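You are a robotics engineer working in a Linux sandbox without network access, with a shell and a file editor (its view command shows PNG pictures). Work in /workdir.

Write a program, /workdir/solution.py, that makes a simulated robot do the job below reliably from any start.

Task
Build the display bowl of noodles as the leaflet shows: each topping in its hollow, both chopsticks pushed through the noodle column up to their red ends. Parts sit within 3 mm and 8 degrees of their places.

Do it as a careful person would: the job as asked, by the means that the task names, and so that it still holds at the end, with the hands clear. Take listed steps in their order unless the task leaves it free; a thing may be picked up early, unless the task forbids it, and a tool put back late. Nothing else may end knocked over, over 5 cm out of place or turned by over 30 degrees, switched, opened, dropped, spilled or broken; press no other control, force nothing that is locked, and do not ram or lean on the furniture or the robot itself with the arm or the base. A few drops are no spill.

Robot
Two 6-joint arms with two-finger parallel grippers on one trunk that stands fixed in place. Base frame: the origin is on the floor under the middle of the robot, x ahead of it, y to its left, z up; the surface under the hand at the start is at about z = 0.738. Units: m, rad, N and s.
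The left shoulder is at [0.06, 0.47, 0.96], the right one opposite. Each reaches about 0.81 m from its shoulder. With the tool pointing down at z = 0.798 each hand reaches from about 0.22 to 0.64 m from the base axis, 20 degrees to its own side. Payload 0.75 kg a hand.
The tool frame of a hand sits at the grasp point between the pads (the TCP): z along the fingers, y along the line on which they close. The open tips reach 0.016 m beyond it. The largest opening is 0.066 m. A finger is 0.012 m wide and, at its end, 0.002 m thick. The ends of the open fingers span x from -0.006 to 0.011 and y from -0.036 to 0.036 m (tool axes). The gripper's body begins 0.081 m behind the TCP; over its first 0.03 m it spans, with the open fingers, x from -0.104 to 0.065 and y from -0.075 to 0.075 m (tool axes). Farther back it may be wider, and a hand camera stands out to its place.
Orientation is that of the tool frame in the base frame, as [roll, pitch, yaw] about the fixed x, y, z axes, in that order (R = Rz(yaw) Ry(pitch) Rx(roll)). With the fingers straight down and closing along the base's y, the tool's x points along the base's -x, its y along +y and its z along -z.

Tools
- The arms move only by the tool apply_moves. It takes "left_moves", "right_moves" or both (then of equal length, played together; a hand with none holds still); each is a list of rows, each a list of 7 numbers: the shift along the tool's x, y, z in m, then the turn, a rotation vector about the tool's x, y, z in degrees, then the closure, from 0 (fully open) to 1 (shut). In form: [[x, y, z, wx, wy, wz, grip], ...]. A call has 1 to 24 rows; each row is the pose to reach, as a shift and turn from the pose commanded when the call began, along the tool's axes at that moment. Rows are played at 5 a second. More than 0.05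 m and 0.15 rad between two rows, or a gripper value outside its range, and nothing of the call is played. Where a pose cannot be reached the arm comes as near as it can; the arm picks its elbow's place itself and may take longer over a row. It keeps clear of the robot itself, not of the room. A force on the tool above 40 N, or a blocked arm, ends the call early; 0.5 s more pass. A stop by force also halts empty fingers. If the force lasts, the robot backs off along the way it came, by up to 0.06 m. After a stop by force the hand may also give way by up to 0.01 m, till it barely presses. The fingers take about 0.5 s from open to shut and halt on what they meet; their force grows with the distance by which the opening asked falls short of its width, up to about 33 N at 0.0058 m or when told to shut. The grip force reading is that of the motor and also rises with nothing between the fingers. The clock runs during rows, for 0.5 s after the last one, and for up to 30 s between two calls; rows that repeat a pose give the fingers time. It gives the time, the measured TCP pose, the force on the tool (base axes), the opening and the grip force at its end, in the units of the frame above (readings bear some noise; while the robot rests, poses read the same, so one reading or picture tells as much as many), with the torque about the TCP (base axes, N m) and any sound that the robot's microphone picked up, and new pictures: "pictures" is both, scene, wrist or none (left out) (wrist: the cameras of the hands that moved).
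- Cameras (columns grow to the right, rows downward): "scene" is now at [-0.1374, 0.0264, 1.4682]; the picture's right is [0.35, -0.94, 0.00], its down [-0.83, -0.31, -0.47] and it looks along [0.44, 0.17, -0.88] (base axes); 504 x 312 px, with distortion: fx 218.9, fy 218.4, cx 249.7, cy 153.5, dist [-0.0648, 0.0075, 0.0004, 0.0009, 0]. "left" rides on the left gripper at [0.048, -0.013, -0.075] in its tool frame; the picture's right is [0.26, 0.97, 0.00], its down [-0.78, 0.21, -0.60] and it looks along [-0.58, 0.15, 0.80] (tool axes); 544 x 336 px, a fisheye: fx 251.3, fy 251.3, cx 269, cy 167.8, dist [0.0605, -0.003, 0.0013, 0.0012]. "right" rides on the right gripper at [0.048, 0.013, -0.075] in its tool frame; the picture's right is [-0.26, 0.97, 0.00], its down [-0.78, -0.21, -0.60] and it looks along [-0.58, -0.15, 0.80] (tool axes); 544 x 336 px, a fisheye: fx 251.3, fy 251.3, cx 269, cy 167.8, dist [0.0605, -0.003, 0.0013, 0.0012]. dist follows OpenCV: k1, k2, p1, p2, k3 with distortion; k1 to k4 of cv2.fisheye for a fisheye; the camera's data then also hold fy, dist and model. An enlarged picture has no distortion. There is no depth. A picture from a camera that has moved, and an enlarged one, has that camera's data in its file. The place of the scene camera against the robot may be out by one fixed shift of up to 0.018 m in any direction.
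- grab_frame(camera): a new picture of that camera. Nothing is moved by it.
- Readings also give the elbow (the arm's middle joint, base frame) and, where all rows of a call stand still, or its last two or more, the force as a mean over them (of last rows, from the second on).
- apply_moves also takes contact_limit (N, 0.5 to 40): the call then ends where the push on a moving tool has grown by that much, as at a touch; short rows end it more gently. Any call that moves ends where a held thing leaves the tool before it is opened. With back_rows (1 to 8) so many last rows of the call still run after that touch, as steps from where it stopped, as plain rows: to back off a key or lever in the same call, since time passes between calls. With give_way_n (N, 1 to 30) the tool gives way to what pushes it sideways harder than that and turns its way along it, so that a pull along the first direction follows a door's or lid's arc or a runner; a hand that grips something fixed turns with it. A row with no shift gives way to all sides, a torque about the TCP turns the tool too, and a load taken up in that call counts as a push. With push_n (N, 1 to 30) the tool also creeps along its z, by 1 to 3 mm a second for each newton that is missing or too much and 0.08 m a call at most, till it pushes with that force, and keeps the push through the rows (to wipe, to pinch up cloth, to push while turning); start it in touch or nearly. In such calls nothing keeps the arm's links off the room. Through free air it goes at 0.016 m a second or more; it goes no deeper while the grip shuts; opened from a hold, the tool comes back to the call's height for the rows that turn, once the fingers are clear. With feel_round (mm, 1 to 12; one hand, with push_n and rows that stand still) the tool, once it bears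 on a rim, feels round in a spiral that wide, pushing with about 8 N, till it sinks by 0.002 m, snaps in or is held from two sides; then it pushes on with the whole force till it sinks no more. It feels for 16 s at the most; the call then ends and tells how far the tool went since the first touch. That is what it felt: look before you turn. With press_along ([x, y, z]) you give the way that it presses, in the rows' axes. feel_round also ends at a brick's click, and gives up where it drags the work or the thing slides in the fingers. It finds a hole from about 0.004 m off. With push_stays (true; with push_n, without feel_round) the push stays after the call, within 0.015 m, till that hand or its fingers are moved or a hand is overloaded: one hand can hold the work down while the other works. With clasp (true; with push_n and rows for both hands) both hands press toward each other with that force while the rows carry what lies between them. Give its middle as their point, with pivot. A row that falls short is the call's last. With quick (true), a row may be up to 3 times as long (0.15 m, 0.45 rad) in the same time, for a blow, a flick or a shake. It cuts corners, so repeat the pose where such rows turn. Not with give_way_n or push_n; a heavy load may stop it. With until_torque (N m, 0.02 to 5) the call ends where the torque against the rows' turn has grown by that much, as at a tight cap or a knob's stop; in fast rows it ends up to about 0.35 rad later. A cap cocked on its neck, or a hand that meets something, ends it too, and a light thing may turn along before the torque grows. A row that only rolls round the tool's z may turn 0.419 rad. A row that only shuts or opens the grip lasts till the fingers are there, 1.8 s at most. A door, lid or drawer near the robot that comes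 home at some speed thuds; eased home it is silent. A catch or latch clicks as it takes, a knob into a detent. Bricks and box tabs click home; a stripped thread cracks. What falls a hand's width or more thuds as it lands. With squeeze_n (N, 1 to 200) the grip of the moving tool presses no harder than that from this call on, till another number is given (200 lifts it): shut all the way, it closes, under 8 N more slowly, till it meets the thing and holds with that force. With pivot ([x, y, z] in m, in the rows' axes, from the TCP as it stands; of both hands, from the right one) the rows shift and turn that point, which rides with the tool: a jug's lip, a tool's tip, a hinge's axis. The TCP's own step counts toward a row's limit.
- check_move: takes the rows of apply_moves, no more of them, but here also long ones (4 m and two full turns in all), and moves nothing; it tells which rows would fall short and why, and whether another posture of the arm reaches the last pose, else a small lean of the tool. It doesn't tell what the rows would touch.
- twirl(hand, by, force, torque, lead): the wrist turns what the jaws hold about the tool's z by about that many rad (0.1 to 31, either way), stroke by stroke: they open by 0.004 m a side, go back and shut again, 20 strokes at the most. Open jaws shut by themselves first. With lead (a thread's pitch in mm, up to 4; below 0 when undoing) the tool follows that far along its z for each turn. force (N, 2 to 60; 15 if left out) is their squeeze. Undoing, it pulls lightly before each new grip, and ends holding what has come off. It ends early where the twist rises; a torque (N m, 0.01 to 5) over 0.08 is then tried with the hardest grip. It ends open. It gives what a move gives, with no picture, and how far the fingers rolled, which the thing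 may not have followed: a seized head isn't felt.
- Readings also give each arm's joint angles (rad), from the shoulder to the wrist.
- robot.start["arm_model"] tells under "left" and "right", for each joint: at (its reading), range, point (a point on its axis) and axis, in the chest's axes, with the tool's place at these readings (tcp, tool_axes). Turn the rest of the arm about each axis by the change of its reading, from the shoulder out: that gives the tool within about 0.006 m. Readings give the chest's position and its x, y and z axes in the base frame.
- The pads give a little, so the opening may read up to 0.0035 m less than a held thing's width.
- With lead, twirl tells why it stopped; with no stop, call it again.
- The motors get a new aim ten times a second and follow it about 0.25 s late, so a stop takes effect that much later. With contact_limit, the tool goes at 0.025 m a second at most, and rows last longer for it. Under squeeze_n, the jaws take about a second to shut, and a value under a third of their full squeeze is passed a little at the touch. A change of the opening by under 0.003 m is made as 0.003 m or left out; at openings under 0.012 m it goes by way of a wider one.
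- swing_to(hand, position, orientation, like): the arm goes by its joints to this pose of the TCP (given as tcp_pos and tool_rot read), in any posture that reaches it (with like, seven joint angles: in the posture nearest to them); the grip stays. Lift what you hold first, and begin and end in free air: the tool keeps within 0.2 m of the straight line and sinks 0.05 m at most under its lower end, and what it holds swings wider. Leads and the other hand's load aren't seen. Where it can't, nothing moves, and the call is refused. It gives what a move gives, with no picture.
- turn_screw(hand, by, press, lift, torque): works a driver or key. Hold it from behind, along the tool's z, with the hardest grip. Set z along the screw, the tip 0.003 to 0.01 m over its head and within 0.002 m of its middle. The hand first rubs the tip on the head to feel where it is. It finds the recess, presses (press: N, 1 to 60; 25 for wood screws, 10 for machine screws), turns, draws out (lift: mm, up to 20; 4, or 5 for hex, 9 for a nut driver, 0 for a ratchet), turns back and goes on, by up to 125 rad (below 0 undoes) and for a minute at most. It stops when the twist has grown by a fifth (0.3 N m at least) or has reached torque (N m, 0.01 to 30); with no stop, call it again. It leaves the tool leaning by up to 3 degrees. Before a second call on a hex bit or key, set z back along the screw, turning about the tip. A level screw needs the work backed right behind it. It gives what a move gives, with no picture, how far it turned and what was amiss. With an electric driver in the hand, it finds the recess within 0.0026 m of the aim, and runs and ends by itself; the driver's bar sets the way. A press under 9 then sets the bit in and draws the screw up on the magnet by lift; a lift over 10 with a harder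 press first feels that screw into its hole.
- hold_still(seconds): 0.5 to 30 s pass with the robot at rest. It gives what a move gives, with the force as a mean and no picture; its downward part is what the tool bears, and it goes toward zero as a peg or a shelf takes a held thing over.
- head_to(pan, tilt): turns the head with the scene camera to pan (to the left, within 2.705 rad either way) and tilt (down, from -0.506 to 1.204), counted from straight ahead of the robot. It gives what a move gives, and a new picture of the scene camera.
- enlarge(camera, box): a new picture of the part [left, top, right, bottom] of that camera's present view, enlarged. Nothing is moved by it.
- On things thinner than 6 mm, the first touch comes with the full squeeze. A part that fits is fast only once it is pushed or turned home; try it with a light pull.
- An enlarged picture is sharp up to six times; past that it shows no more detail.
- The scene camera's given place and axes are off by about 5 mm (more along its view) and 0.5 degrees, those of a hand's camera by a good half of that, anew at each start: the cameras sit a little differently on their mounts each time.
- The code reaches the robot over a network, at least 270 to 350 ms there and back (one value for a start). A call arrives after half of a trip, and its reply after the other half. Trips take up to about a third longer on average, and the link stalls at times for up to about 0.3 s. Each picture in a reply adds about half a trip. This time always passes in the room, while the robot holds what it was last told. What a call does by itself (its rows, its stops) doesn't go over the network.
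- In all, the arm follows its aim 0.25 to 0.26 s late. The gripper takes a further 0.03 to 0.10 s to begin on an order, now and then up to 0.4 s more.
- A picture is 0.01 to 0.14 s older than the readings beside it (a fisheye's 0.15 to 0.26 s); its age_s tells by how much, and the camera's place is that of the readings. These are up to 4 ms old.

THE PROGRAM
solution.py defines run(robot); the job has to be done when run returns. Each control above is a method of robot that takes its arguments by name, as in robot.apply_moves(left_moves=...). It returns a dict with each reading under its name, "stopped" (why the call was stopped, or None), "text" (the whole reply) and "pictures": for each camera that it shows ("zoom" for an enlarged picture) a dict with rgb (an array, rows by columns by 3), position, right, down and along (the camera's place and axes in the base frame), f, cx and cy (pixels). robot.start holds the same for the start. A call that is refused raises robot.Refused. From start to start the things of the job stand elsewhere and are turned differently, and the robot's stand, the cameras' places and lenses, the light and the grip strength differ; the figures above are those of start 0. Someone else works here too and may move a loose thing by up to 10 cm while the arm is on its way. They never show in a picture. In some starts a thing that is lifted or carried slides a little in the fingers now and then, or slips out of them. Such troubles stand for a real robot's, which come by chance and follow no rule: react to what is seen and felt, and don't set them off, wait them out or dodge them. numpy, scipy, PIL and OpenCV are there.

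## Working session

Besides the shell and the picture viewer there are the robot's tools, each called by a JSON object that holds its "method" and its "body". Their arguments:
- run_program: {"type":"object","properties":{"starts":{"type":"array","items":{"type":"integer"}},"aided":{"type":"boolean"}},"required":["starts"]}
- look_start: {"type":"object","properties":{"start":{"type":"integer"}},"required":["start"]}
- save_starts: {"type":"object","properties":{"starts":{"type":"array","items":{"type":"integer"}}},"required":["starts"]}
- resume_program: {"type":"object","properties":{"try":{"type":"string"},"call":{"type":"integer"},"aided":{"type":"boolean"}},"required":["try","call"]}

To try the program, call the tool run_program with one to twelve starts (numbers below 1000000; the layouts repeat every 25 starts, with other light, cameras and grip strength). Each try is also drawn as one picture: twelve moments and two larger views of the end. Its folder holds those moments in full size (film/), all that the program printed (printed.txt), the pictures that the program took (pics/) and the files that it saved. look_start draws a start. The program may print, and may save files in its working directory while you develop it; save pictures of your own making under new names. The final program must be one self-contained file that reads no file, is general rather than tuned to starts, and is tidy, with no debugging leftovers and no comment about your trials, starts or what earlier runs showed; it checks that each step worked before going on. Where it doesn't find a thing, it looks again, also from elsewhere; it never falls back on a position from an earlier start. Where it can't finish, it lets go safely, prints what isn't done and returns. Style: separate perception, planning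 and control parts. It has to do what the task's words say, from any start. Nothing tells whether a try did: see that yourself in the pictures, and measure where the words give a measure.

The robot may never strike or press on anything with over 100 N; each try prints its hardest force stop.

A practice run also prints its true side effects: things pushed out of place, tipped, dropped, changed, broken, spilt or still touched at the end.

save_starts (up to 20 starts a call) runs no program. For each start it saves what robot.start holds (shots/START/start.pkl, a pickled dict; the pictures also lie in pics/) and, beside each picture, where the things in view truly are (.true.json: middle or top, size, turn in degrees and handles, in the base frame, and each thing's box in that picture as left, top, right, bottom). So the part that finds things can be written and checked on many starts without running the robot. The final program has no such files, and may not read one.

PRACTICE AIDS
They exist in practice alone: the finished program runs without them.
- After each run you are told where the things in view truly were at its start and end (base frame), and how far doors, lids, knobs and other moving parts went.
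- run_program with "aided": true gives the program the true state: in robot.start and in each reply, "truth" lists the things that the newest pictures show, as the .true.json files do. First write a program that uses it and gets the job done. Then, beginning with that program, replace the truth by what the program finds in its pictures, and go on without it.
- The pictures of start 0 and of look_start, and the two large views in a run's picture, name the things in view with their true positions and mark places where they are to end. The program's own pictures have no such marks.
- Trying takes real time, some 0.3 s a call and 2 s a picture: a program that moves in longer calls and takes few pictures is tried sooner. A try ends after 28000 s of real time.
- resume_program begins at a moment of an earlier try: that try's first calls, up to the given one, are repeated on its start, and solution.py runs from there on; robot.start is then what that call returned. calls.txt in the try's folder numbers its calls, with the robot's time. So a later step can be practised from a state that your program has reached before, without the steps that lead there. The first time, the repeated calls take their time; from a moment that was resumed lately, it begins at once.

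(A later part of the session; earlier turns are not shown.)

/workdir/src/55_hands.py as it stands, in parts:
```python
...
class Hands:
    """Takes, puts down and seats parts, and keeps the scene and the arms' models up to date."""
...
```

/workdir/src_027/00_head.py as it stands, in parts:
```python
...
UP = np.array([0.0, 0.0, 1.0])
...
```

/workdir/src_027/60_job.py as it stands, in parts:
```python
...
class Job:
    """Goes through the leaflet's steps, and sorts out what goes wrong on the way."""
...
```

```bash
cd /workdir && cat src/55_hands.py src/90_run.py
```

```text
# ======================================================================================
# Control: both hands, guided by their cameras
# ======================================================================================

STILL_BOWL_ERROR = [0.6 * MM] * 3 + [0.2 * DEG] * 3
BOWL_ERROR = [2 * MM, 2 * MM, 0.6 * MM, 0.2 * DEG, 0.2 * DEG, 1 * DEG]
PART_ERROR = [2 * MM, 2 * MM, 2 * MM, 1.5 * DEG, 1.5 * DEG, 1e3]


class Hands:
    """Takes, puts down and seats parts, and keeps the scene and the arms' models up to date."""

    def __init__(self, robot):
        self.arms = {side: Arm(robot, side) for side in SIDES}
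        self.models = {side: arm.model for side, arm in self.arms.items()}
        self.eyes = {side: HandEye(robot, arm) for side, arm in self.arms.items()}
        self.head = Head(robot)
        self.scene = self.head.first_look()
        self.calibration = Calibration(self.models, self.head.pose[:3, 3])
        self.side = SIDES[0]
        self.held = self.origin = None

    @property
    def arm(self):
        return self.arms[self.side]

    @property
    def eye(self):
        return self.eyes[self.side]

    @property
    def part(self):
        """The pose of the held part."""
        return self.arm.tool @ self.held.pose

    def carrying(self, pose):
        """The tool's pose at which the held part has a pose."""
        return pose @ inverse(self.held.pose)

    def use(self, side):
        """Goes on with a hand, once the other one is out of the way."""
        if side != self.side:
            self.park()
        self.side = side

    def park(self):
        if not self.arm.parked:
            self.travel(park_pose(self.side), 25 * MM)
            self.arm.parked = True

    def travel(self, goal, margin=14 * MM):
        """Takes the hand over all obstacles to a goal."""
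        arm, size = self.arm, round(self.arm.opening / MM)
        points = [hand_points(self.side, size), fingertip_points(size)[::5]]
        if self.held is not None:
            points.append(moved(self.held.pose, self.held.kind.shape.skin))
        arm.follow(travel_path(arm.model, arm.joints, goal, table_relief(self.scene, margin), np.vstack(points), margin + 10 * MM))

    def calibrate(self, side):
        """Looks at the bowl from several sides to learn an arm's errors."""
        self.use(side)
        self.calibration.forget(side)
        eye, scene, bowl = self.eye, self.scene, self.scene.bowl
        fingers_found, sightings = False, 0
        for goal in varied_viewpoints(self.arm.model, table_relief(scene, 35 * MM), bowl[:3, 3], 8):
            self.travel(goal, 45 * MM)
            fingers_found = fingers_found or eye.find_fingers()
            view = eye.look(moved(bowl, at_height(ring(NOODLE_RADIUS), 0)))
            fit = eye.find_bowl(view, self.head.noodles, scene, 25 * MM if sightings else 45 * MM)
            if fit is None:
                continue
            self.sight(view, fit.pose, bowl, STILL_BOWL_ERROR)
            sightings += 1
            if fingers_found and sightings >= 4 and length((fit.pose - bowl)[:3, 3]) < 5 * MM:
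                break
        else:
            raise Trouble(f'the {side} camera does not show the bowl and the fingers')
        self.park()
        self.head.find_bowl(scene)
        if apart(bowl, scene.bowl, NOODLE_RADIUS) > 2 * MM:
            raise Trouble('the bowl has moved')

    def sight(self, view, seen, known, error):
        """Lets a sighting improve the arm's model; gives what was seen as the new model has it."""
        sighting = self.eye.sighting(view, seen, known, error)
        self.calibration.add(sighting)
        view.pose = self.arm.model.camera(sighting.joints)
        return view.pose @ sighting.in_camera

    def look_over(self, target):
        """Brings the hand that sees a target best to where it does; tells whether a hand can."""
        relief = table_relief(self.scene, 25 * MM)
        views = [(costs[0], side, tools[0]) for side in SIDES
                 for tools, costs in [viewpoints(self.models[side], relief, target, 60 * MM)] if len(tools)]
        if views:
            _, side, tool = min(views, key=lambda each: each[0])
            self.use(side)
            self.arm.open_to(FULL_OPENING)
            self.travel(tool, 30 * MM)
        return bool(views)

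    def inspect(self, target):
        """Looks from near what lies on the table around a target."""
        scene = self.scene
        if self.look_over(target):
            view = self.eye.look(target + at_height(ring(0.13), 0))
            with suppress(Trouble):
                update_scene(scene, TableMap(view, scene.table, scene.top, scene.solids()), from_near=True)

    def approach(self, transfer):
        """Brings a hand over a part and finds exactly where the part stands."""
        self.use(transfer.side)
        thing = transfer.thing
        self.arm.open_to(transfer.opening)
        self.travel(shifted(transfer.grasp, UP * thing.kind.hover))
        view = self.eye.look(bounds(thing.kind.shape, thing.pose, 14 * MM))
        fit = self.eye.find_standing(view, thing, self.scene, 16 * MM)
        if fit.support < 0.5:
            self.scene.loose.remove(thing)
            self.scene.mistaken.append(thing)
            raise Trouble(f'the {thing.kind.name} is not where it was')
        seen = self.sight(view, fit.pose, thing.pose, PART_ERROR)
        thing.pose = flat_pose(*seen[:2, 3], (seen[2, 3] + thing.pose[2, 3]) / 2, yaw_of(seen))

    def pick(self, transfer):
        """Takes hold of the part that the hand is over."""
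        arm, thing, grasp = self.arm, transfer.thing, transfer.grasp
        above = shifted(grasp, UP * (thing.kind.hover - 12 * MM))
        arm.open_to(transfer.opening)
        if length(turn_vector(grasp @ inverse(arm.tool))) > 15 * DEG:
            self.travel(above)
        arm.settle(above, PAD, 2 * MM, 15 * MM)
        if not arm.lower_to(grasp):
            raise Trouble(f'the fingers met something at the {thing.kind.name}')
        short = (inverse(grasp) @ arm.tool)[:3, 3] * [1, 0, 1]
        arm.shut()
        if abs(arm.opening - transfer.hold.width + 1 * MM) > min(3 * MM, transfer.hold.width / 2):
            raise Trouble(f'the fingers did not get the {thing.kind.name}')
        self.scene.loose.remove(thing)
        self.held, self.origin = Thing(thing.kind, inverse(transfer.hold.tool @ pose_of(short))), thing.pose

    def look_at_held(self, *around):
        """A view of the part in the fingers, and of some points around it."""
        kind = self.held.kind
        near = np.minimum(kind.shape.corners, [kind.grip_at[0] + 50 * MM, np.inf, kind.grip_at[1] + 12 * MM])
        return self.eye.look(np.vstack([moved(self.part, box_corners(near.min(0) - 5 * MM, near.max(0) + 5 * MM)), *around]))

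    def find_held(self, views):
        """Notes how the part sits in the fingers."""
        part = Thing(self.held.kind, self.part)
        fit = self.eye.find_held(views, part.kind, part.pose, 4 * MM, self.scene.screen(part))
        if fit.support < 0.35:
            raise Trouble(f'the {part.kind.name} does not show in the fingers')
        self.held.pose = inverse(self.arm.tool) @ fit.pose

    def bowl_in(self, view, things):
        """The bowl's pose as a view of the hand's camera, or else a wider one, shows it past some things."""
        fit = self.eye.find_bowl(view, self.head.noodles, self.scene, 3.5 * MM, things, True)
        if fit is None:
            view = self.eye.look(moved(self.scene.bowl, at_height(ring(NOODLE_RADIUS), 0)))
        for reach in (3.5 * MM, 10 * MM, 30 * MM):
            fit = fit or self.eye.find_bowl(view, self.head.noodles, self.scene, reach, things, True)
        if fit is None:
            raise Trouble('the bowl is not where it was')
        return fit.pose

    def surface_around(self, pose):
        return np.r_[pose[:2, 3], self.scene.bowl[2, 3]] + at_height(ring(55 * MM), 0)

    def let_go(self):
        """Opens the fingers and lifts them clear; gives the part as it was left."""
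        arm, kind = self.arm, self.held.kind
        arm.relax()
        thing, self.held = Thing(kind, self.part), None
        arm.open_to(release_opening(arm.opening + 1 * MM))
        arm.line([shifted(arm.tool, UP * (kind.hover - 5 * MM))])
        return thing

    def put_down(self, goal):
        self.travel(self.carrying(shifted(goal, UP * 20 * MM)))
        with suppress(Trouble):
            self.find_held([self.look_at_held()])
        self.arm.settle(self.carrying(shifted(goal, UP * 16 * MM)), self.held.pose[:3, 3], 1 * MM, 3 * MM, 3)
        self.arm.line([self.carrying(shifted(goal, UP * z * MM)) for z in (6, -3)], 0.2, False)
        thing = self.let_go()
        thing.pose = shifted(goal, (thing.pose - goal)[:3, 3] * [1, 1, 0])
        self.scene.loose.append(thing)

    def free(self):
        """Puts back what the hand still holds, and parks it with its fingers open."""
        arm = self.arm
        arm.relax()
        if self.held and arm.opening > 1.5 * MM:
            with suppress(Trouble):
                self.put_down(self.origin)
        self.held = None
        if arm.grip == 1:
            arm.open_to(release_opening(arm.opening + 4 * MM))
        self.park()

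    def look_at_hollow(self, seat):
        """Finds the held part and the bowl under it; gives the pose of the hollow's mouth."""
        scene = self.scene
        view = self.look_at_held(self.surface_around(self.part))
        self.find_held([view])
        bowl = self.bowl_in(view, [Thing(seat.kind, self.part)])
        if apart(bowl, scene.bowl, NOODLE_RADIUS) < 3 * MM:
            bowl = self.sight(view, bowl, scene.bowl, BOWL_ERROR)
        else:
            scene.move_bowl(bowl)
        return replace(scene, bowl=bowl).host_of(seat) @ seat.mouth

    def feel_edge(self, mouth):
        """Sets the held part on the edge of its hollow; gives the mouth, moved along the line of sight to that height."""
        arm, edge = self.arm, mouth @ pose_of(np.array([3.5, 3.5, 0]) * MM)
        arm.line([self.carrying(shifted(edge, UP * 7 * MM))], 0.3)
        arm.press([self.carrying(shifted(edge, UP * z * MM)) for z in (4, 1, -1.5, -3.5, -3.5)])
        height, sight = (self.part - mouth)[2, 3], (arm.model.camera(arm.joints) - self.part)[:3, 3]
        arm.line([self.carrying(shifted(edge, UP * 8 * MM))], 0.3)
        return shifted(mouth, sight / max(sight[2], 0.6 * length(sight)) * np.clip(height, -1 * MM, 4 * MM))

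    def enter(self, seat, mouth, attempt):
        """Tries to work the held part into a hollow's mouth; tells whether it sank."""
        arm = self.arm
        outward = unit((mouth[:3, 3] - SHOULDER[self.side]) * [1, 1, 0]) @ mouth[:3, :3]
        first, *others = [self.carrying(mouth @ pose) for pose in entry_poses(seat, outward, attempt)]
        arm.line([first], 0.3)
        arm.settle(first, self.held.pose[:3, 3], 0.8 * MM, 1.5 * MM, 3)
        arm.press(others)
        return (inverse(mouth) @ self.part)[2, 3] < (-2.5 if attempt else -3.8) * MM

    def insert(self, seat, goal):
        """Puts the held part into its hollow, and lets go."""
        arm = self.arm
        turned = inverse(self.scene.host_of(seat) @ seat.home) @ goal
        self.travel(self.carrying(shifted(goal, UP * (seat.depth + 22 * MM))))
        for attempt in range(6):
            mouth = self.look_at_hollow(seat) @ turned
            if attempt:
                mouth = self.feel_edge(mouth)
            if self.enter(seat, mouth, attempt):
                break
            arm.line([shifted(arm.tool, UP * 12 * MM)])
        else:
            raise Trouble(f'the {seat.kind.name} does not go in')
        if seat.depth > 6 * MM:
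            arm.line([self.carrying(mouth @ pose_of(-UP * (seat.depth + 5 * MM)))], 0.1, False)
        self.let_go()
        self.confirm(seat, self.scene.host_of(seat) @ seat.home @ turned)

    def look_in_bowl(self, thing):
        """A view of a thing in the bowl, with the camera placed by the noodles that it shows."""
        view = self.eye.look(np.vstack([bounds(thing.kind.shape, thing.pose, 5 * MM), self.surface_around(thing.pose)]))
        view.pose = self.scene.bowl @ inverse(self.bowl_in(view, [])) @ view.pose
        return view

    def confirm(self, seat, home):
        """Looks from two sides whether a part sits in its hollow; notes how it sits or else where it lies."""
        scene, arm = self.scene, self.arm
        thing = Thing(seat.kind, home)
        scene.seated.pop(seat, None)
        scene.loose.append(thing)
        views = [self.look_in_bowl(thing)]
        self.travel(second_viewpoint(arm.model, table_relief(scene, 10 * MM), arm.tool, thing.middle), 8 * MM)
        views.append(self.look_in_bowl(thing))
        fit = find_seated(views, seat, home, scene.screen(thing)).unless(find_askew(views, thing, scene.screen(thing)))
        thing.pose = fit.pose
        if fit.support < 0.45 or not seat.holds(inverse(home) @ fit.pose):
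            raise Trouble(f'the {seat.kind.name} does not sit in its hollow')
        scene.loose.remove(thing)
        scene.seated[seat] = inverse(scene.bowl) @ fit.pose

    def watch_column(self, seat):
        """The head's view of the column and a chopstick, and the column's pose in it."""
        arm, scene = self.arm, self.scene
        sticks = [Thing(CHOPSTICK, self.part)] if self.held else []
        points = [bounds(COLUMN.shape, scene.host_of(seat), 8 * MM), bounds(CHOPSTICK.shape, scene.host_of(seat) @ seat.home, 12 * MM)]
        view = self.head.look(np.vstack(points), [(solid, arm.tool) for solid in fingers(arm.opening) + hand_body(self.side)])
        if not self.head.track_bowl(view, scene, scene.bowl, 15 * MM, sticks):
            raise Trouble('the bowl is not where it was')
        scene.seated[SOCKET] = inverse(scene.bowl) @ find_column(view, scene, sticks)
        return view, scene.host_of(seat)

    def look_at_hole(self, seat):
        """Finds the held chopstick and its hole, which the fingers hide from the hand's camera but not from the head.

        Gives the column's home and its pose, both as the hand has them.
        """
        near = self.look_at_held()
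        bowl = self.bowl_in(near, [Thing(CHOPSTICK, self.part)])
        far, column = self.watch_column(seat)
        change = bowl @ inverse(self.scene.bowl)
        far.pose = change @ far.pose
        self.find_held([near, far])
        return bowl @ SOCKET.home, change @ column

    def feed(self, seat):
        """Works the held chopstick into its hole and on through it, with a look after each step."""
        arm, deepest, stalls = self.arm, -np.inf, 0
        while stalls < 9:
            home, column = self.look_at_hole(seat)
            depth = seat.depth_of(inverse(column) @ self.part)
            if depth > seat.depth - 0.8 * MM:
                return
            deepest, stalls = max(depth, deepest), (stalls + 1) * (depth < deepest + 2 * MM)
            if depth < 1.5 * MM:
                for pose, slack in zip(probing_poses(seat, inverse(home) @ column, stalls), (2 * MM, 1 * MM)):
                    arm.line([self.carrying(home @ pose)], 0.2)
                    arm.settle(self.carrying(home @ pose), moved(self.held.pose, seat.lead), 1.2 * slack, slack)
            else:
                arm.line([self.carrying(home @ pose) for pose in threading_poses(seat, depth, stalls)], 0.12, False)
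        raise Trouble('the chopstick does not go in')

    def thread(self, seat):
        """Pushes the held chopstick through the column and lets go, unless the hole would not bear it."""
        column = self.scene.host_of(seat)
        if not is_threaded(seat, column, self.part):
            self.travel(self.carrying(column @ seat.at(-25 * MM)))
            self.arm.line([self.carrying(column @ seat.at(-8 * MM))], 0.3)
        try:
            self.feed(seat)
        except Trouble:
            if seat.depth_of(inverse(self.scene.host_of(seat)) @ self.part) < 25 * MM:
                self.arm.line([self.carrying(self.part @ pose_of(seat.way * 40 * MM))], 0.12, False)
                raise
        self.let_go()
        self.park()
        self.confirm_threaded(seat)

    def confirm_threaded(self, seat):
        """Looks whether a chopstick is in up to its red end; notes how it sits or else where it lies."""
        scene = self.scene
        view, column = self.watch_column(seat)
        scene.seated.pop(seat, None)
        fit = find_threaded(view, scene, column @ seat.home)
        if fit.support < 0.45:
            raise Trouble('the chopstick is not in the column')
        if seat.depth_of(inverse(column) @ fit.pose) < seat.depth - 1.3 * MM:
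            scene.loose.append(Thing(CHOPSTICK, fit.pose))
            raise Trouble('the chopstick is not in up to its red end')
        scene.seated[seat] = inverse(scene.bowl) @ fit.pose

    def check_seats(self):
        """Looks whether the parts still sit in their places: with the head, and in doubt with a hand."""
        scene = self.scene
        self.park()
        view, doubtful = self.head.find_bowl(scene), []
        for seat in [seat for seat in SEATS if seat in scene.seated]:
            if seat.kind is CHOPSTICK:
                self.confirm_threaded(seat)
            elif not shows_seated(view, scene, seat):
                doubtful.append(seat)
        for seat in doubtful:
            home = scene.host_of(seat) @ seat.home
            if self.look_over(moved(home, seat.kind.shape.middle)):
                self.confirm(seat, home @ seat.turn_of(inverse(home) @ scene.bowl @ scene.seated[seat]))

    def drag(self, stroke):
        """Takes the bowl by its rim and draws it along a stroke."""
        self.use(stroke.side)
        arm, tools = self.arm, stroke.poses @ stroke.tool
        arm.open_to(RIM_OPENING)
        self.travel(shifted(tools[0], UP * 35 * MM))
        if not arm.lower_to(tools[0]):
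            raise Trouble('the fingers met something at the rim')
        arm.shut()
        if abs(arm.opening - RIM_WIDTH) > 5 * MM:
            raise Trouble('the fingers did not get the rim')
        self.scene.move_bowl(stroke.poses[-1])
        arm.line(tools[1:], 0.45, False)
        arm.relax()
        arm.open_to(RIM_OPENING)
        arm.line([shifted(arm.tool, UP * 35 * MM)])
def run(robot):
    job = None
    try:
        job = Job(robot)
        job.build()
        print('Done: all parts sit in their places.')
    except (Trouble, robot.Refused) as trouble:
        left = ', '.join(seat.kind.name for seat in (job.scene.open_seats() if job else SEATS))
        print(f'Stopped: {trouble}.')
        print(f'Not done: {left or "the last check"}.')
    finally:
        if job:
            with suppress(Trouble):
                job.hands.free()
```

```bash
cd /workdir && cat src/60_job.py src/50_arm.py src/46_entries.py
```

```text
# ======================================================================================
# The job
# ======================================================================================

class Job:
    """Goes through the leaflet's steps, and sorts out what goes wrong on the way."""
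    PATIENCE = 6

    def __init__(self, robot):
        self.hands = Hands(robot)
        self.scene = self.hands.scene
        self.in_doubt = True
        self.bowl_brought_to = None

    def planner(self):
        return Planner(self.scene, self.hands.models)

    def build(self):
        for side in SIDES:
            self.persist(self.hands.calibrate, side)
        self.persist(self.search, KINDS)
        for _ in range(3 * len(SEATS)):
            if self.persist(self.advance):
                return
        raise Trouble('the parts do not stay in their places')

    def persist(self, action, *arguments):
        """Tries an action until it works, and takes stock after each trouble."""
        for left in reversed(range(self.PATIENCE)):
            try:
                if self.in_doubt:
                    self.take_stock()
                return action(*arguments)
            except Trouble as trouble:
                if not left:
                    raise
                print(f'Looking again: {trouble}.')
                self.scene.mishaps.append(self.hands.arm.tool)
                self.in_doubt = True

    def take_stock(self):
        self.hands.free()
        self.hands.head.survey(self.scene)
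        self.in_doubt = False

    def advance(self):
        """Brings the bowl nearer, seats one more part or, with none left, checks them all; tells whether the job is done."""
        if not self.scene.open_seats():
            self.hands.check_seats()
            return True
        if self.bowl_brought_to is None or apart(self.scene.bowl, self.bowl_brought_to, NOODLE_RADIUS) > 25 * MM:
            self.bowl_brought_to = None if self.bring_bowl() else self.scene.bowl
            return False
        seat = next_seat(self.scene, self.hands.models)
        if seat is SOCKET:
            self.hands.check_seats()
        self.fill(seat)
        return False

    def search(self, kinds):
        """Looks with the hands where the head could not see, while things of some kinds are missing."""
        scene = self.scene
        for _ in range(12):
            if not any(scene.missing(kind) > 0 for kind in kinds) or not len(scene.unseen):
                return
            near = length(scene.unseen[:, None] - scene.unseen) < 70 * MM
            near = near[(near @ np.where(inside_by(scene.top, scene.unseen) > 0, 1, 0.3)).argmax()]
            target, scene.unseen = scene.unseen[near].mean(0), scene.unseen[~near]
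            self.hands.inspect(target)

    def bring_bowl(self):
        """Clears a part from the bowl's way, or else draws the bowl a stroke nearer; tells whether it did either."""
        scene, hands = self.scene, self.hands
        goal = bowl_goal(scene)
        if bowl_misses(scene.bowl, goal) < 1:
            return False
        scene.bowl_way = list(np.linspace(scene.bowl[:2, 3], goal, 5))
        for thing in in_bowls_way(scene, goal):
            for way in self.planner().transfers(thing, [])[:1]:
                self.move(way, [])
                return True
        scene.bowl_way = []
        stroke = next_stroke(scene, hands.models, goal)
        if stroke:
            hands.drag(stroke)
            hands.park()
            hands.head.find_bowl(scene)
        return stroke is not None

    def fill(self, seat):
        for _ in range(4):
            self.search([seat.kind])
            transfer = self.planner().best_transfer(seat)
            if transfer is None:
                raise Trouble(f'no hand can bring a {seat.kind.name} to its place')
            self.move(transfer, [seat])
            if seat in self.scene.seated:
                return
        raise Trouble(f'no hold of the {seat.kind.name} suits its place')

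    def move(self, transfer, seats):
        """Carries out a transfer, which is planned anew once the hand has seen the part from near."""
        hands = self.hands
        hands.approach(transfer)
        ways = self.planner().transfers(transfer.thing, seats, [transfer.side])
        if not ways:
            raise Trouble(f'the {transfer.thing.kind.name} cannot be taken as it lies')
        back = inverse(hands.arm.tool)
        transfer = min(ways, key=lambda way: way.cost + length(turn_vector(back @ way.grasp)))
        hands.pick(transfer)
        if transfer.seat is None:
            hands.put_down(transfer.goal)
        elif transfer.seat.kind is CHOPSTICK:
            hands.thread(transfer.seat)
        else:
            hands.insert(transfer.seat, transfer.goal)


# ======================================================================================
# Control: one arm
# ======================================================================================

def lag(side, joints, ways):
    """How far the joints stay from their aim after moving the given ways, each from -1 to 1."""
    lever = weight_levers(side, joints)[..., 1:2]
    sag = np.array([0, 2, 8, 0, 0, 0]) + lever * [0, 51.5, 0, 0, 0, 0]
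    friction = np.array([3, 5, 7, 4, 4, 4]) + lever * [0, 23.5, 0, 0, 0, 0]
    return (sag - ways * friction) / 1000


def park_pose(side):
    return tool_pose([0.25, -0.55 * MIRROR[side], 1.05], 0)


class Arm:
    """Moves an arm along paths of joint angles, ahead of its friction and sag."""
    ROW_SHIFT, ROW_TURN, ROWS = 40 * MM, 0.13, 24

    def __init__(self, robot, side):
        self.robot, self.side = robot, side
        self.model = ArmModel(side, inverse(read_tool(robot.start, side)) @ told_pose(robot.start['pictures'][side]))
        self.grip = 0.0
        self.ways = np.zeros(6)
        self.read(robot.start)
        self.aim = self.wish = self.joints
        pose = park_pose(side)
        try:
            self.read(robot.swing_to(hand=side, position=pose[:3, 3].tolist(),
                                     orientation=Rotation.from_matrix(pose[:3, :3]).as_euler('xyz').tolist()))
            self.aim, self.wish = backward(side, pose), self.joints
        except robot.Refused:
            self.line([pose], 1.0)
        self.parked = True

    def read(self, reply):
        self.reply = reply
        self.joints = backward(self.side, read_tool(reply, self.side))
        self.opening = reply[self.side + '_gripper_width']

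    @property
    def tool(self):
        return self.model.tool(self.joints)

    def rows(self, aims):
        steps = inverse(forward(self.side, self.aim)) @ forward(self.side, aims)
        return np.c_[steps[:, :3, 3], turn_vector(steps) / DEG, np.full(len(aims), self.grip)].tolist()

    def play(self, aims):
        """Plays aims for the joints as rows; gives what cut them short, if anything did."""
        try:
            reply = self.robot.apply_moves(**{self.side + '_moves': self.rows(np.array(aims))}, pictures='none')
        except self.robot.Refused as refusal:
            raise Halt(str(refusal)) from refusal
        self.read(reply)
        self.aim = aims[-1]
        cut = reply['stopped'] or next((key for key in reply if 'out of reach' in key), None)
        if cut:
            self.aim = self.wish = self.joints
            self.ways = np.zeros(6)
        return cut

    def follow(self, path, speed=1.0, free=True):
        """Moves along a path; in free air, where the joints come to rest tells where their aim is."""
        self.parked = False
        path = np.vstack([self.joints if free else self.wish, path])
        tools = forward(self.side, path)
        steps = inverse(tools[:-1]) @ tools[1:]
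        sizes = np.maximum(length(steps[:, :3, 3]) / (self.ROW_SHIFT - 8 * MM), length(turn_vector(steps)) / self.ROW_TURN)
        run = np.r_[0, np.cumsum(sizes / speed + 1e-9)]
        ends = np.linspace(0, run[-1], int(run[-1] / (self.ROWS - 5)) + 2)
        for begin, end in zip(ends, ends[1:]):
            count = int(np.ceil(end - begin)) + 2 * (end - begin > 0.5)
            pace = np.minimum(np.minimum(np.arange(count) + 1, count - np.arange(count)), 2.5)
            marks = np.r_[begin, begin + (end - begin) * np.cumsum(pace) / pace.sum()]
            self.trace(np.array([np.interp(marks, run, angles) for angles in path.T]).T)
        if free:
            self.aim = self.aim + 0.8 * (self.joints - self.wish) * (np.abs(self.ways) == 1)

    def trace(self, points):
        """Moves from the first of some joint angles through the others, one to a row."""
        aims = []
        for before, point in zip(points, points[1:]):
            self.ways = np.clip(self.ways + (point - before) / 0.0008, -1, 1)
            aims.append(point - lag(self.side, point, self.ways))
        self.wish = points[-1]
        aims = self.spaced(aims)
        for first in range(0, len(aims), self.ROWS):
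            cut = self.play(aims[first:first + self.ROWS])
            if cut:
                raise Halt(cut)

    def spaced(self, aims):
        """Aims with more of them put in where two lie too far apart for a row."""
        spaced = [self.aim]
        for aim in aims:
            step = step_between(*forward(self.side, [spaced[-1], aim]))
            count = int(max(length(step[:3]) / 0.048, length(step[3:]) / 0.145)) + 1
            spaced += list(np.linspace(spaced[-1], aim, count + 1)[1:])
        return spaced[1:]

    def line(self, goals, speed=0.5, free=True):
        """Moves the tool in straight lines through goals."""
        goals = [self.tool if free else self.model.tool(self.wish)] + list(goals)
        tools = [blend(a, b, share) for a, b in zip(goals, goals[1:]) for share in np.linspace(0, 1, 9)[1:]]
        self.follow(self.model.joints(np.array(tools)), speed, free)

    def settle(self, goal, point, across=0.5 * MM, height=1.5 * MM, tries=4):
        """Brings a point that rides with the tool to where the goal has it.

        The wrist makes the last correction across, as its steps are the finest.
        """
        for _ in range(tries):
            miss = moved(goal, point) - moved(self.tool, point)
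            if length(miss[:2]) < across and abs(miss[2]) < height:
                return True
            joints = self.model.joints(goal)
            if abs(miss[2]) < height and length(miss[:2]) < 3 * MM:
                joints = self.by_wrist(goal, point)
            self.follow([np.where(np.abs(joints - self.joints) > 0.001, joints, self.joints)])
        return False

    def lower_to(self, goal):
        """Lowers the fingers to a goal, the last bit by itself; tells whether they got there."""
        for height, slack in ((13 * MM, 14 * MM), (0, 6.5 * MM)):
            stage = shifted(goal, UP * height)
            self.line([stage], 0.3)
            if length(moved(self.tool, PAD) - moved(stage, PAD)) > slack:
                return False
        self.settle(goal, PAD, 1.2 * MM, 1.5 * MM, 3)
        return True

    def by_wrist(self, goal, point):
        """The joint angles at which the wrist alone has brought a point over its place."""
        def misses(wrist):
            tool = self.model.tool(np.r_[self.joints[:3], wrist])
            return np.r_[(moved(tool, point) - moved(goal, point))[:2] / MM, turn_vector(tool @ inverse(goal)) / (2 * DEG)]

        return np.r_[self.joints[:3], least_squares(misses, self.joints[3:]).x]

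    def press(self, goals):
        """Aims the tool at goals, one to a row, while it may touch something."""
        self.trace(np.vstack([self.wish, self.model.joints(np.array(goals))]))

    def relax(self):
        """Takes the aim back to where the joints are."""
        self.wish, self.ways = self.joints, np.zeros(6)
        self.play(self.spaced([self.wish - lag(self.side, self.wish, self.ways)]))

    def open_to(self, opening):
        grip = float(np.clip(1 - opening / FULL_OPENING, 0, 1))
        if abs(grip - self.grip) > 0.03:
            self.grip = grip
            self.play([self.aim] * 2)

    def shut(self):
        self.grip = 1.0
        self.play([self.aim] * 3)
# ======================================================================================
# Planning: the last millimetres into a hollow or a hole
# ======================================================================================

COLUMN_LEAN = 4 * DEG


def entry_poses(seat, outward, attempt):
    """Poses about a hollow's mouth that dip a part's low side in, draw it to the wall and set it upright."""
    kind = seat.kind
    low = outward[:2] * (-1) ** attempt
    low = np.sign(low) if len(kind.outline) <= 8 else unit(low)
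    slope = np.clip(unit(low) * 1.2 / np.abs(kind.outline).max(0), -0.06, 0.06)
    stages = [(-1.2, 4.5, 1), (-1.2, 1.5, 1), (-1.2, -1, 1), (-1.2, -2.5, 1), (1.0, -2.5, 1), (2.5, -2.5, 1), (-0.5, -3, 1),
              (2.0, -3.5, 1), (1.5, -4.5, 0.5), (0.5, -6, 0), (0, -8, 0)]
    return [pose_of(np.r_[low * ahead, height] * MM, turn(np.r_[-slope[1], slope[0], 0] * share)) for ahead, height, share in stages]


def is_threaded(seat, column, stick):
    """Whether a chopstick lies in a hole of the column."""
    pose = inverse(column @ seat.mouth) @ stick
    return pose[0, 3] < 0 and pose[0, 0] > 0.98 and length(pose[1:3, 3]) < 6 * MM


def probing_poses(seat, column, attempt):
    """A chopstick's poses just before and just inside its hole, about the column's home."""
    aside = (0, 1, -1)[attempt % 3] * np.array([0, -0.9, 1.2]) * MM + UP * 0.5 * MM
    if tilt_of(column) < 0.7 * DEG:
        hole = moved(seat.mouth, seat.lead)
        aside += moved(column, hole) - hole
    return [shifted(seat.at(depth * MM), aside) for depth in (-3, 4.5)]


def threading_poses(seat, depth, stalls):
    """A chopstick's poses for its next step, about the column's home.

    The least push leans the column against its socket, and the chopstick binds unless it
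    follows the leaning hole. Where it has stalled, it is worked round on its way.
    """
    goal = min(depth + (5 if stalls else 12) * MM, seat.depth + (3 + stalls) * MM)
    hole, poses = pose_of(UP * seat.mouth[2, 3]), []
    for share in np.arange(1, 13) / 12 if stalls else [1]:
        now = depth + (goal - depth) * share
        lean = COLUMN_LEAN * np.clip(now / (35 * MM), 0, 1)
        wiggle = 1.5 * DEG * np.sin(np.pi * share) * np.roll(heading(4 * np.pi * share), 1)
        poses.append(leaning(COLUMN, [0, -lean, 0]) @ hole @ pose_of(rotation=turn(wiggle)) @ inverse(hole) @ seat.at(now))
    return poses
```

```bash
cd /workdir && cat exp/t_d2.py exp/devlib.py exp/x8.py exp/drop.py; cat exp/sub.py; sed -n 1,200p exp/dev.py | head -130
```

```text
exec(open('exp/devlib.py').read())
import multiprocessing as mp,time
fs=sorted(glob.glob('runs/028_*/d*_fell.pkl'))
def draw(v,items,c,half,size,txt):
    im=np.ascontiguousarray(v.rgb[...,::-1]).clip(0,255).astype(np.uint8); p=v.project(c); k=size/(2*half/v.pixel_size(c))
    im=cv2.warpAffine(im,np.array([[k,0,size/2-k*p[0]],[0,k,size/2-k*p[1]]]),(size,size))
    for sh,pose in items:
        for q in (v.project(moved(pose,shown_points(v,sh,pose,70)[0]))-p)*k+size/2: cv2.circle(im,(int(round(q[0])),int(round(q[1]))),0,(255,255,0),-1)
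    cv2.putText(im,txt,(2,12),0,.42,(255,0,255),1); return im
def one(s):
    mine=[]; out=[]
    for i,f in enumerate(fs):
        if f'start{s}/' not in f: continue
        kind,new,off,last,bv,mos,views,scene,noodles,models,sk=undump(f); scene.cleared=[]; t0=time.time()
        scene.loose=[t for k,t in enumerate(scene.loose) if k not in sk]+mine
        chart=TableMap(mos,scene.table,rectangle(0.3,0.7)+[0.47,scene.bowl[1,3]])
        sp=Spotter(chart,scene,noodles,False); sc,th=sp.suspect(kind)
        if th is None: out.append((i,kind.name,0,None,None,None)); continue
        scene.cleared=[th]; sc2,_=sp.suspect(kind)
        err=length(th.middle-np.array(new[0]['centre'])-off)*1e3 if new else -1
        if err<30: mine.append(th)
        out.append((i,f'{kind.name[:4]} {sc:.2f}/{sc2:.2f} e{err:.0f}',time.time()-t0,th.pose,draw(mos,[(kind.shape,th.pose)],th.middle,kind.shape.radius+.025,150,f'{i} {kind.name[:5]} {sc:.2f}'),err))
    return out
if __name__=='__main__':
    with mp.Pool(2) as p: res=sorted(sum(p.map(one,[10,11,13,14,15,17,18,5,7,9]),[]),key=lambda r:r[0])
    print(' | '.join(f'{r[0]} {r[1]}' for r in res), max(r[2] for r in res))
    pickle.dump({r[0]:r[3] for r in res},open('exp/suspects.pkl','wb'))
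    ims=[r[4] for r in res if r[4] is not None and (r[5]<0 or r[5]>12)]
    while len(ims)%10: ims.append(ims[0]*0)
    cv2.imwrite('/tmp/m.png',np.vstack([np.hstack(ims[k:k+10]) for k in range(0,len(ims),10)]))
exec(open('/workdir/exp/lib.py').read())
_s=open('/workdir/exp/dev.py').read(); exec(_s[:_s.index('def spy(')])

def r1(v): return '(' + ' '.join(f'{x:.1f}' for x in v) + ')'
exec(open('/workdir/exp/drop.py').read())
NAMES = {FISH: 'fish', BAMBOO: 'bamboo', EGG: 'egg', PORK: 'pork', CORN: 'corn', ONION: 'onion', MUSHROOM: 'mushroom', BUTTER: 'butter', SEAWEED: 'seaweed sheet', COLUMN: 'column', CHOPSTICK: 'chopstick'}
def experiment(robot):
    rng = np.random.default_rng(int(robot.start['left_tcp_pos'][0] * 1e4))
    job = Job(robot); h = job.hands; scene = job.scene
    for side in SIDES: job.persist(h.calibrate, side)
    job.persist(job.search, KINDS)
    while job.persist(job.bring_bowl): pass
    def sweep():
        n0 = len(robot.log); whole = h.head.whole(); bv = h.head.find_bowl(scene, whole); view = h.head.table_view(whole, scene.table)
        tr = {(t['name'], tuple(t['centre'])): t for e in robot.log[n0:] for t in e[3].get('truth', []) if 'centre' in t}
        return bv, view, tr
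    h.park(); _, _, known = sweep()
    off = scene.bowl[:3, 3] - UP * 0.0288 - next(t['centre'] for t in known.values() if 'bowl' in t['name'])
    say('offset', off * 1e3, sorted({k[0] for k in known}))
    skipped = []
    for kinds in STEPS:
        for seat in scene.open_seats(kinds):
            kind = seat.kind
            drop = rng.random() < (0.35 if kind in TOPPINGS[:-1] else 0.7 if kind is SEAWEED else 1)
            for attempt in range(2):
                ways = [w for w in job.planner().ways_to(seat) if w.thing not in skipped]
                if not ways: say('NO WAY', kind.name); break
                t = min(ways, key=lambda w: w.cost)
                _pick = h.pick
                def pick(tr):
                    _pick(tr)
                    if drop: h.arm.drop = int(rng.integers(2, 6)) if rng.random() < 0.6 else rng.uniform(0.3, 0.99)
                Hands_pick = pick
                try:
                    h.approach(t); t = job.planner().transfers(t.thing, [seat], [t.side])[0]; pick(t)
                    if t.seat is None: h.put_down(t.goal); continue
                    h.thread(seat) if kind is CHOPSTICK else h.insert(seat, t.goal)
                    break
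                except (Trouble, IndexError) as e:
                    say('TROUBLE', e); h.arm.drop = None
                    last = h.held and h.part
                    h.free()
                    if 'left the tool' not in str(e): break
                    bv, view, tr = sweep()
                    old = [th.middle - off for th in scene.loose + scene.in_bowl() if th.kind is kind]
                    new = [v for k, v in tr.items() if NAMES[kind] in k[0] and 'rest' not in k[0] and k not in known and all(length(o - v['centre']) > 0.012 for o in old)]
                    known = tr
                    say('FELL', kind.name, new)
                    views = []
                    if new:
                        target = np.array(new[0]['centre']) + off
                        if h.look_over(target):
                            for k in range(2):
                                if k: h.travel(second_viewpoint(h.arm.model, table_relief(scene, 25 * MM), h.arm.tool, target), 20 * MM)
                                views.append(h.eye.look(target + box_corners(*np.outer([-1, 1], [kind.shape.radius + 0.03] * 2 + [0.01]))))
                    keep('fell', kind, new, off, last, _light(bv), _light(view), [_light(v) for v in views], scene, h.head.noodles, h.models, [scene.loose.index(s) for s in skipped])
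                    if new:
                        d = new[0]; tilt = d.get('tilt', 0) * DEG
                        pose = pose_of(target, about(2, d['yaw'] * DEG) @ about(0, tilt)) @ pose_of(-kind.shape.middle)
                        skipped.append(Thing(kind, pose)); scene.loose.append(skipped[-1])
                    break
    print('Done')
_play0 = Arm.play
def _dropping(self, aims):
    k = getattr(self, 'drop', None)
    if k is None or len(aims) < 5: return _play0(self, aims)
    self.drop = None
    k = min(k if k >= 1 else int(round(k * len(aims))), len(aims) - 1)
    aims = (list(aims) + [aims[-1]])[:k + 2]
    rows = self.rows(np.array(aims))
    for row in rows[k:]: row[6] = float(max(0, 1 - max(self.opening + 0.010, 0.016) / FULL_OPENING))
    self.read(self.robot.apply_moves(**{self.side + '_moves': rows}, pictures='none')); self.aim = aims[-1]
    say('  DROPPED row', k, r1(self.tool[:3, 3] * 1e3))
    _play0(self, [self.aim] * 3)
    self.wish = self.joints
    return 'injected: the held thing left the tool'
Arm.play = _dropping
def sub(f,a,b,n=1):
    f='/workdir/src/'+[x for x in __import__('os').listdir('/workdir/src') if x.startswith(f)][0] if len(f)==2 else f
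    s=open(f).read(); assert a in s,(f,a); open(f,'w').write(s.replace(a,b,n))
def cut(f,a,b,new=''):
    f='/workdir/src/'+[x for x in __import__('os').listdir('/workdir/src') if x.startswith(f)][0] if len(f)==2 else f
    s=open(f).read(); i=s.index(a); j=s.index(b,i+1) if b else len(s); open(f,'w').write(s[:i]+new+s[j:]); return s[i:j]


import pickle, time, traceback, os
np.set_printoptions(precision=2, suppress=True, linewidth=170)
U6 = np.r_[[1e3] * 3, [1 / DEG] * 3]
ALL = {k.name: k for k in KINDS + (RACK, REST, LEAFLET)}


class Rec:
    def __init__(s, robot):
        s.r = robot; s.start = robot.start; s.Refused = robot.Refused; s.log = []; s.real = {}; s.n = 0; s.t = 0; s.truth = robot.start.get('truth', [])
    def __getattr__(s, n):
        def f(**k):
            s.n += 1; t0 = time.time(); r = getattr(s.r, n)(**k); e = s.real.setdefault(n + k.get('camera', ''), [0, 0]); e[0] += 1; e[1] += time.time() - t0; s.t = r.get('time', s.t)
            if r.get('truth'): s.truth = r['truth']
            s.log.append((s.n, n, k, {a: b for a, b in r.items() if a not in ('pictures',)})); return r
        return f
    def save(s): pickle.dump(s.log, open('log.pkl', 'wb'))


class Pk(pickle.Pickler):
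    def persistent_id(s, o):
        if isinstance(o, Kind): return ('kind', o.name)
        if isinstance(o, Seat): return ('seat', SEATS.index(o))
        if isinstance(o, Rec): return ('robot', 0)
        if isinstance(o, type) and o.__module__ == Kind.__module__: return ('class', o.__name__)


def dump(o, path):
    with open(path, 'wb') as f: Pk(f).dump(o)


def undump(path, robot=None):
    class Un(pickle.Unpickler):
        def persistent_load(s, p): return {'kind': lambda: ALL[p[1]], 'seat': lambda: SEATS[p[1]], 'robot': lambda: robot, 'class': lambda: globals()[p[1]]}[p[0]]()
    return Un(open(path, 'rb')).load()


REC = [None]
def snap(job, *more):
    dump((REC[0].n, job, more), f'snap{REC[0].n}.pkl')


def drawn(view, items, name):
    im = np.ascontiguousarray(view.rgb[..., ::-1]).clip(0, 255).astype(np.uint8)
    for shape, pose in items:
        for p in view.project(moved(pose, shown_points(view, shape, pose, 200 if shape is not BOWL else 600)[0])):
            cv2.circle(im, (int(round(p[0])), int(round(p[1]))), 1, (255, 255, 0), -1)
    cv2.imwrite(f'v{REC[0].n:04d}_{name}.jpg', im)


def spy(cls, name, after):
    old = getattr(cls, name)
    def new(self, *a, **k):
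        r = old(self, *a, **k); after(r, self, *a, **k); return r
    setattr(cls, name, new)


def _light(view):
    v = View.__new__(View); v.__dict__.update(view.__dict__); v._smooth = {}; v._edges = {}; return v


def say(*a): print(f'[{REC[0].n}]', *a)
def keep(name, *o): dump(o, f'd{REC[0].n:04d}_{name}.pkl')
def r1(v): return '(' + ' '.join(f'{x:.1f}' for x in v) + ')'
def _standing(r, eye, view, thing, scene, reach):
    say(f'  standing {thing.kind.name} {r.support:.2f}', r1(step_between(thing.pose, r.pose) * U6)); drawn(view, [(thing.kind.shape, r.pose)], 'stand')
    keep('stand', _light(view), thing, scene, reach)
def _held(r, eye, views, kind, pose, reach, hidden=None):
    say(f'  held {r.support:.2f}', r1(step_between(pose, r.pose) * U6), 'sd', r1(np.sqrt(np.diag(r.spread)) * U6))
    for k, view in enumerate(views): drawn(view, [(kind.shape, r.pose)], f'held{k}')
    keep('held', [_light(v) for v in views], kind, pose, reach, eye.arm.tool)
def _bowl(r, eye, view, noodles, scene, reach, held=(), level=False):
    say('  bowl', r and (r.support, r1(step_between(scene.bowl, r.pose) * U6)))
    if not r or r.support < 20: drawn(view, [(BOWL, r.pose if r else scene.bowl)], 'bowl'); keep('bowl', _light(view), scene, reach, held)
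_fs, _fa = find_seated, find_askew
def find_seated(views, seat, home, hidden):
    r = _fs(views, seat, home, hidden); say(f'  seated {seat.kind.name} {r.support:.2f}', r1(step_between(home, r.pose) * U6))
    for k, view in enumerate(views): drawn(view, [(seat.kind.shape, r.pose)], f'seated{k}')
    keep('seated', [_light(v) for v in views], seat, home); return r
def find_askew(views, thing, hidden):
    r = _fa(views, thing, hidden); say(f'  askew {r.support:.2f}', r1(step_between(thing.pose, r.pose) * U6)); return r
spy(HandEye, 'find_standing', _standing); spy(HandEye, 'find_held', _held); spy(HandEye, 'find_bowl', _bowl)
spy(HandEye, 'find_fingers', lambda r, eye: say('  fingers', r, eye.arm.model.mount[:3, 3] * 1e3))
spy(Head, 'find_bowl', lambda r, h, sc, *a: say('  head bowl', sc.bowl[:2, 3] * 1e3, round(yaw_of(sc.bowl) / DEG, 1)))
spy(Hands, 'pick', lambda r, h, t: say('  picked', t.thing.kind.name, f'w {h.arm.opening * 1e3:.1f} cost {t.cost:.1f} pitch {np.arcsin(t.hold.tool[2, 0]) / DEG:.0f} bank {np.arcsin(t.bank[2, 1]) / DEG:.0f}', t.seat and SEATS.index(t.seat)))
spy(Hands, 'enter', lambda r, h, seat, mouth, k: say('  enter', k, r, r1(step_between(mouth, h.part) * U6), h.arm.reply[h.side + '_force']))
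def _hole(r, h, s):
    home, column = r; m = inverse(column @ s.mouth) @ h.part; d = s.depth_of(inverse(column) @ h.part); p = np.array([-s.depth + max(d - .018, 0), 0, 0])
    say(f'  HOLE depth {d * 1e3:.1f} off', r1(moved(m, p)[1:] * 1e3), 'angles', r1(turn_vector(m) / DEG), 'lag', r1(step_between(h.arm.model.tool(h.arm.wish) @ h.held.pose, h.part) * U6))
spy(Hands, 'look_at_hole', _hole)
def _watch(r, h, s):
    say('  column', r1(h.scene.bowl[:2, 3] * 1e3), r1(step_between(h.scene.bowl @ SOCKET.home, r[1]) * U6), h.arm.reply[h.side + '_force'])
    drawn(r[0], [(COLUMN.shape, r[1])] + ([(CHOPSTICK.shape, h.part)] if h.held else []), 'column'); keep('column', _light(r[0]), h.scene, h.held and h.part)
spy(Hands, 'watch_column', _watch)
_ft = find_threaded
def find_threaded(view, scene, home):
    r = _ft(view, scene, home); say(f'  threaded {r.support:.2f}', r1(step_between(home, r.pose) * U6)); drawn(view, [(CHOPSTICK.shape, r.pose)], 'threaded'); return r
spy(Arm, 'play', lambda r, arm, *a, **k: r and say('  CUT', r))
_update = update_scene
def update_scene(scene, chart, **k):
    keep('chart', _light(chart.view), scene); _update(scene, chart, **k); say('  missing', [k.name for k in TONES if scene.missing(k)], len(scene.unseen))
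    drawn(chart.view, [(t.kind.shape, t.pose) for t in scene.loose], 'chart')


def before(cls, name, first):
    old = getattr(cls, name)
    def new(self, *a, **k):
        first(self, *a, **k); return old(self, *a, **k)
    setattr(cls, name, new)


def _move(job, t, seats):
    say('MOVE', t.thing.kind.name, t.side, r1(t.thing.pose[:2, 3] * 1e3), [SEATS.index(s) for s in seats], f't={REC[0].t}'); snap(job, t, seats)
before(Job, 'move', _move)
before(Job, 'take_stock', lambda job: snap(job))
before(Hands, 'inspect', lambda h, t: say('INSPECT', t))
before(Hands, 'drag', lambda h, s: say('DRAG', s.side, s.poses[-1][:2, 3] * 1e3, round(yaw_of(s.poses[-1]) / DEG, 1)))
before(Hands, 'let_go', lambda h: say('  let go', r1((inverse(h.scene.bowl) @ h.part)[:3, 3] * 1e3), h.arm.reply[h.side + '_force']))


final_run = run
def run(robot):
    import sys, contextlib
    REC[0] = r = Rec(robot); t0 = time.time()
    with open('trace.txt', 'w') as f, contextlib.redirect_stdout(f):
        try: experiment(r)
        except Exception: traceback.print_exc(-3, file=f, chain=False)
        finally: r.save(); print('real', {k: (v[0], round(v[1])) for k, v in r.real.items()}, 'cpu', round(time.process_time()))
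    print(''.join([l[:110].rstrip() + '; ' for l in open('trace.txt') if l.startswith(('Looking', 'Stopped', 'Traceback', 'Not done', 'Done'))][-6:]), f'calls {r.n} t {r.t} real {time.time() - t0:.0f}')
```

```bash
cd /workdir
cat src/30_view.py | sed -n 1,100p
```

```text
# ======================================================================================
# Perception: pictures
# ======================================================================================

class View:
    """A picture with its lens, the camera's pose, and the solids that block its sight."""

    def __init__(self, picture, pose=None, blockers=()):
        self.rgb = picture['rgb']
        self.focal = np.array([picture['f'], picture.get('fy', picture['f'])])
        self.centre = np.array([picture['cx'], picture['cy']])
        self.lens = picture.get('model')
        self.dist = picture.get('dist')
        self.size = np.array(self.rgb.shape[1::-1])
        self.pose = told_pose(picture) if pose is None else pose
        self.blockers = list(blockers)
        self._smooth, self._edges = {}, {}

    def pixels(self, points):
        """Where points given in the camera's frame show."""
        x, y, z = np.moveaxis(points, -1, 0)
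        k = self.dist
        if self.lens == 'fisheye':
            off = np.hypot(x, y) + 1e-12
            angle = np.arctan2(off, z)
            gain = angle * np.polyval([k[3], k[2], k[1], k[0], 1], angle ** 2) / off
            return np.stack([x * gain, y * gain], -1) * self.focal + self.centre
        x, y = x / np.maximum(z, 1e-4), y / np.maximum(z, 1e-4)
        if self.lens == 'radial':
            square = np.minimum(x * x + y * y, 4.0)
            gain = np.polyval([k[4], k[1], k[0], 1], square)
            x, y = (x * gain + 2 * k[2] * x * y + k[3] * (square + 2 * x * x),
                    y * gain + 2 * k[3] * x * y + k[2] * (square + 2 * y * y))
        return np.stack([x, y], -1) * self.focal + self.centre

    def project(self, points):
        return self.pixels(moved(inverse(self.pose), points))

    def rays(self, pixels):
        """Unit rays through pixels, in the camera's frame."""
        flat = (np.asarray(pixels, float) - self.centre) / self.focal
        if self.lens == 'fisheye':
            k = self.dist
            angle = off = length(flat) + 1e-12
            for _ in range(8):
                angle = off / np.polyval([k[3], k[2], k[1], k[0], 1], angle ** 2)
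            return np.concatenate([flat * (np.sin(angle) / off)[..., None], np.cos(angle)[..., None]], -1)
        ray = np.concatenate([flat, np.ones(flat.shape[:-1] + (1,))], -1)
        for _ in range(8 if self.lens == 'radial' else 0):
            ray[..., :2] += (pixels - self.pixels(ray)) / self.focal
        return unit(ray)

    def on_level(self, pixels, z):
        """Where the rays through pixels meet a level plane."""
        ray = self.rays(pixels) @ self.pose[:3, :3].T
        return self.eye + ray * ((z - self.eye[2]) / np.minimum(ray[..., 2], -1e-3))[..., None]

    @property
    def eye(self):
        return self.pose[:3, 3]

    def pixel_size(self, point):
        return length(point - self.eye) / self.focal[0]

    def framed(self, pixels, border=2):
        return ((pixels > border) & (pixels < self.size - 1 - border)).all(-1)

    def blocked(self, points, margin=1.0 * MM):
        """Whether points are hidden by the solids that ride with the camera."""
        local = moved(inverse(self.pose), points)
        hidden = np.zeros(local.shape[:-1], bool)
        for hull in self.blockers:
            hidden |= hull.hides(np.zeros(3), local, margin)
        return hidden

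    def smooth(self, sigma):
        if sigma not in self._smooth:
            image = self.rgb.astype(np.float32)
            self._smooth[sigma] = cv2.GaussianBlur(image, (0, 0), sigma) if sigma else image
        return self._smooth[sigma]

    def edge_field(self, sigma):
        """For each pixel, the doubled angle across an edge as a vector that is long where it is clear."""
        if sigma not in self._edges:
            light = np.log(np.maximum(self.smooth(round(0.7 * sigma, 1)), 0) + 20)
            x, y = (cv2.Sobel(light, -1, *way) * sigma / 4 for way in ((1, 0), (0, 1)))
            terms = [each @ np.ones(3, np.float32) for each in (x * x - y * y, 2 * x * y, x * x + y * y)]
            terms = cv2.GaussianBlur(np.dstack(terms), (0, 0), 0.6 * sigma)
            self._edges[sigma] = terms[..., :2] / (terms[..., 2:] + 0.06 ** 2)
        return self._edges[sigma]

    def colours(self, pixels, sigma=0, rough=False):
        """The colours at a two-dimensional array of pixels."""
        pixels = pixels.astype(np.float32)
        return cv2.remap(self.smooth(sigma), pixels[..., 0], pixels[..., 1],
                         cv2.INTER_LINEAR if rough else cv2.INTER_CUBIC, borderMode=cv2.BORDER_REPLICATE)


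def told_pose(picture):
    """The camera's pose as the robot tells it."""
```

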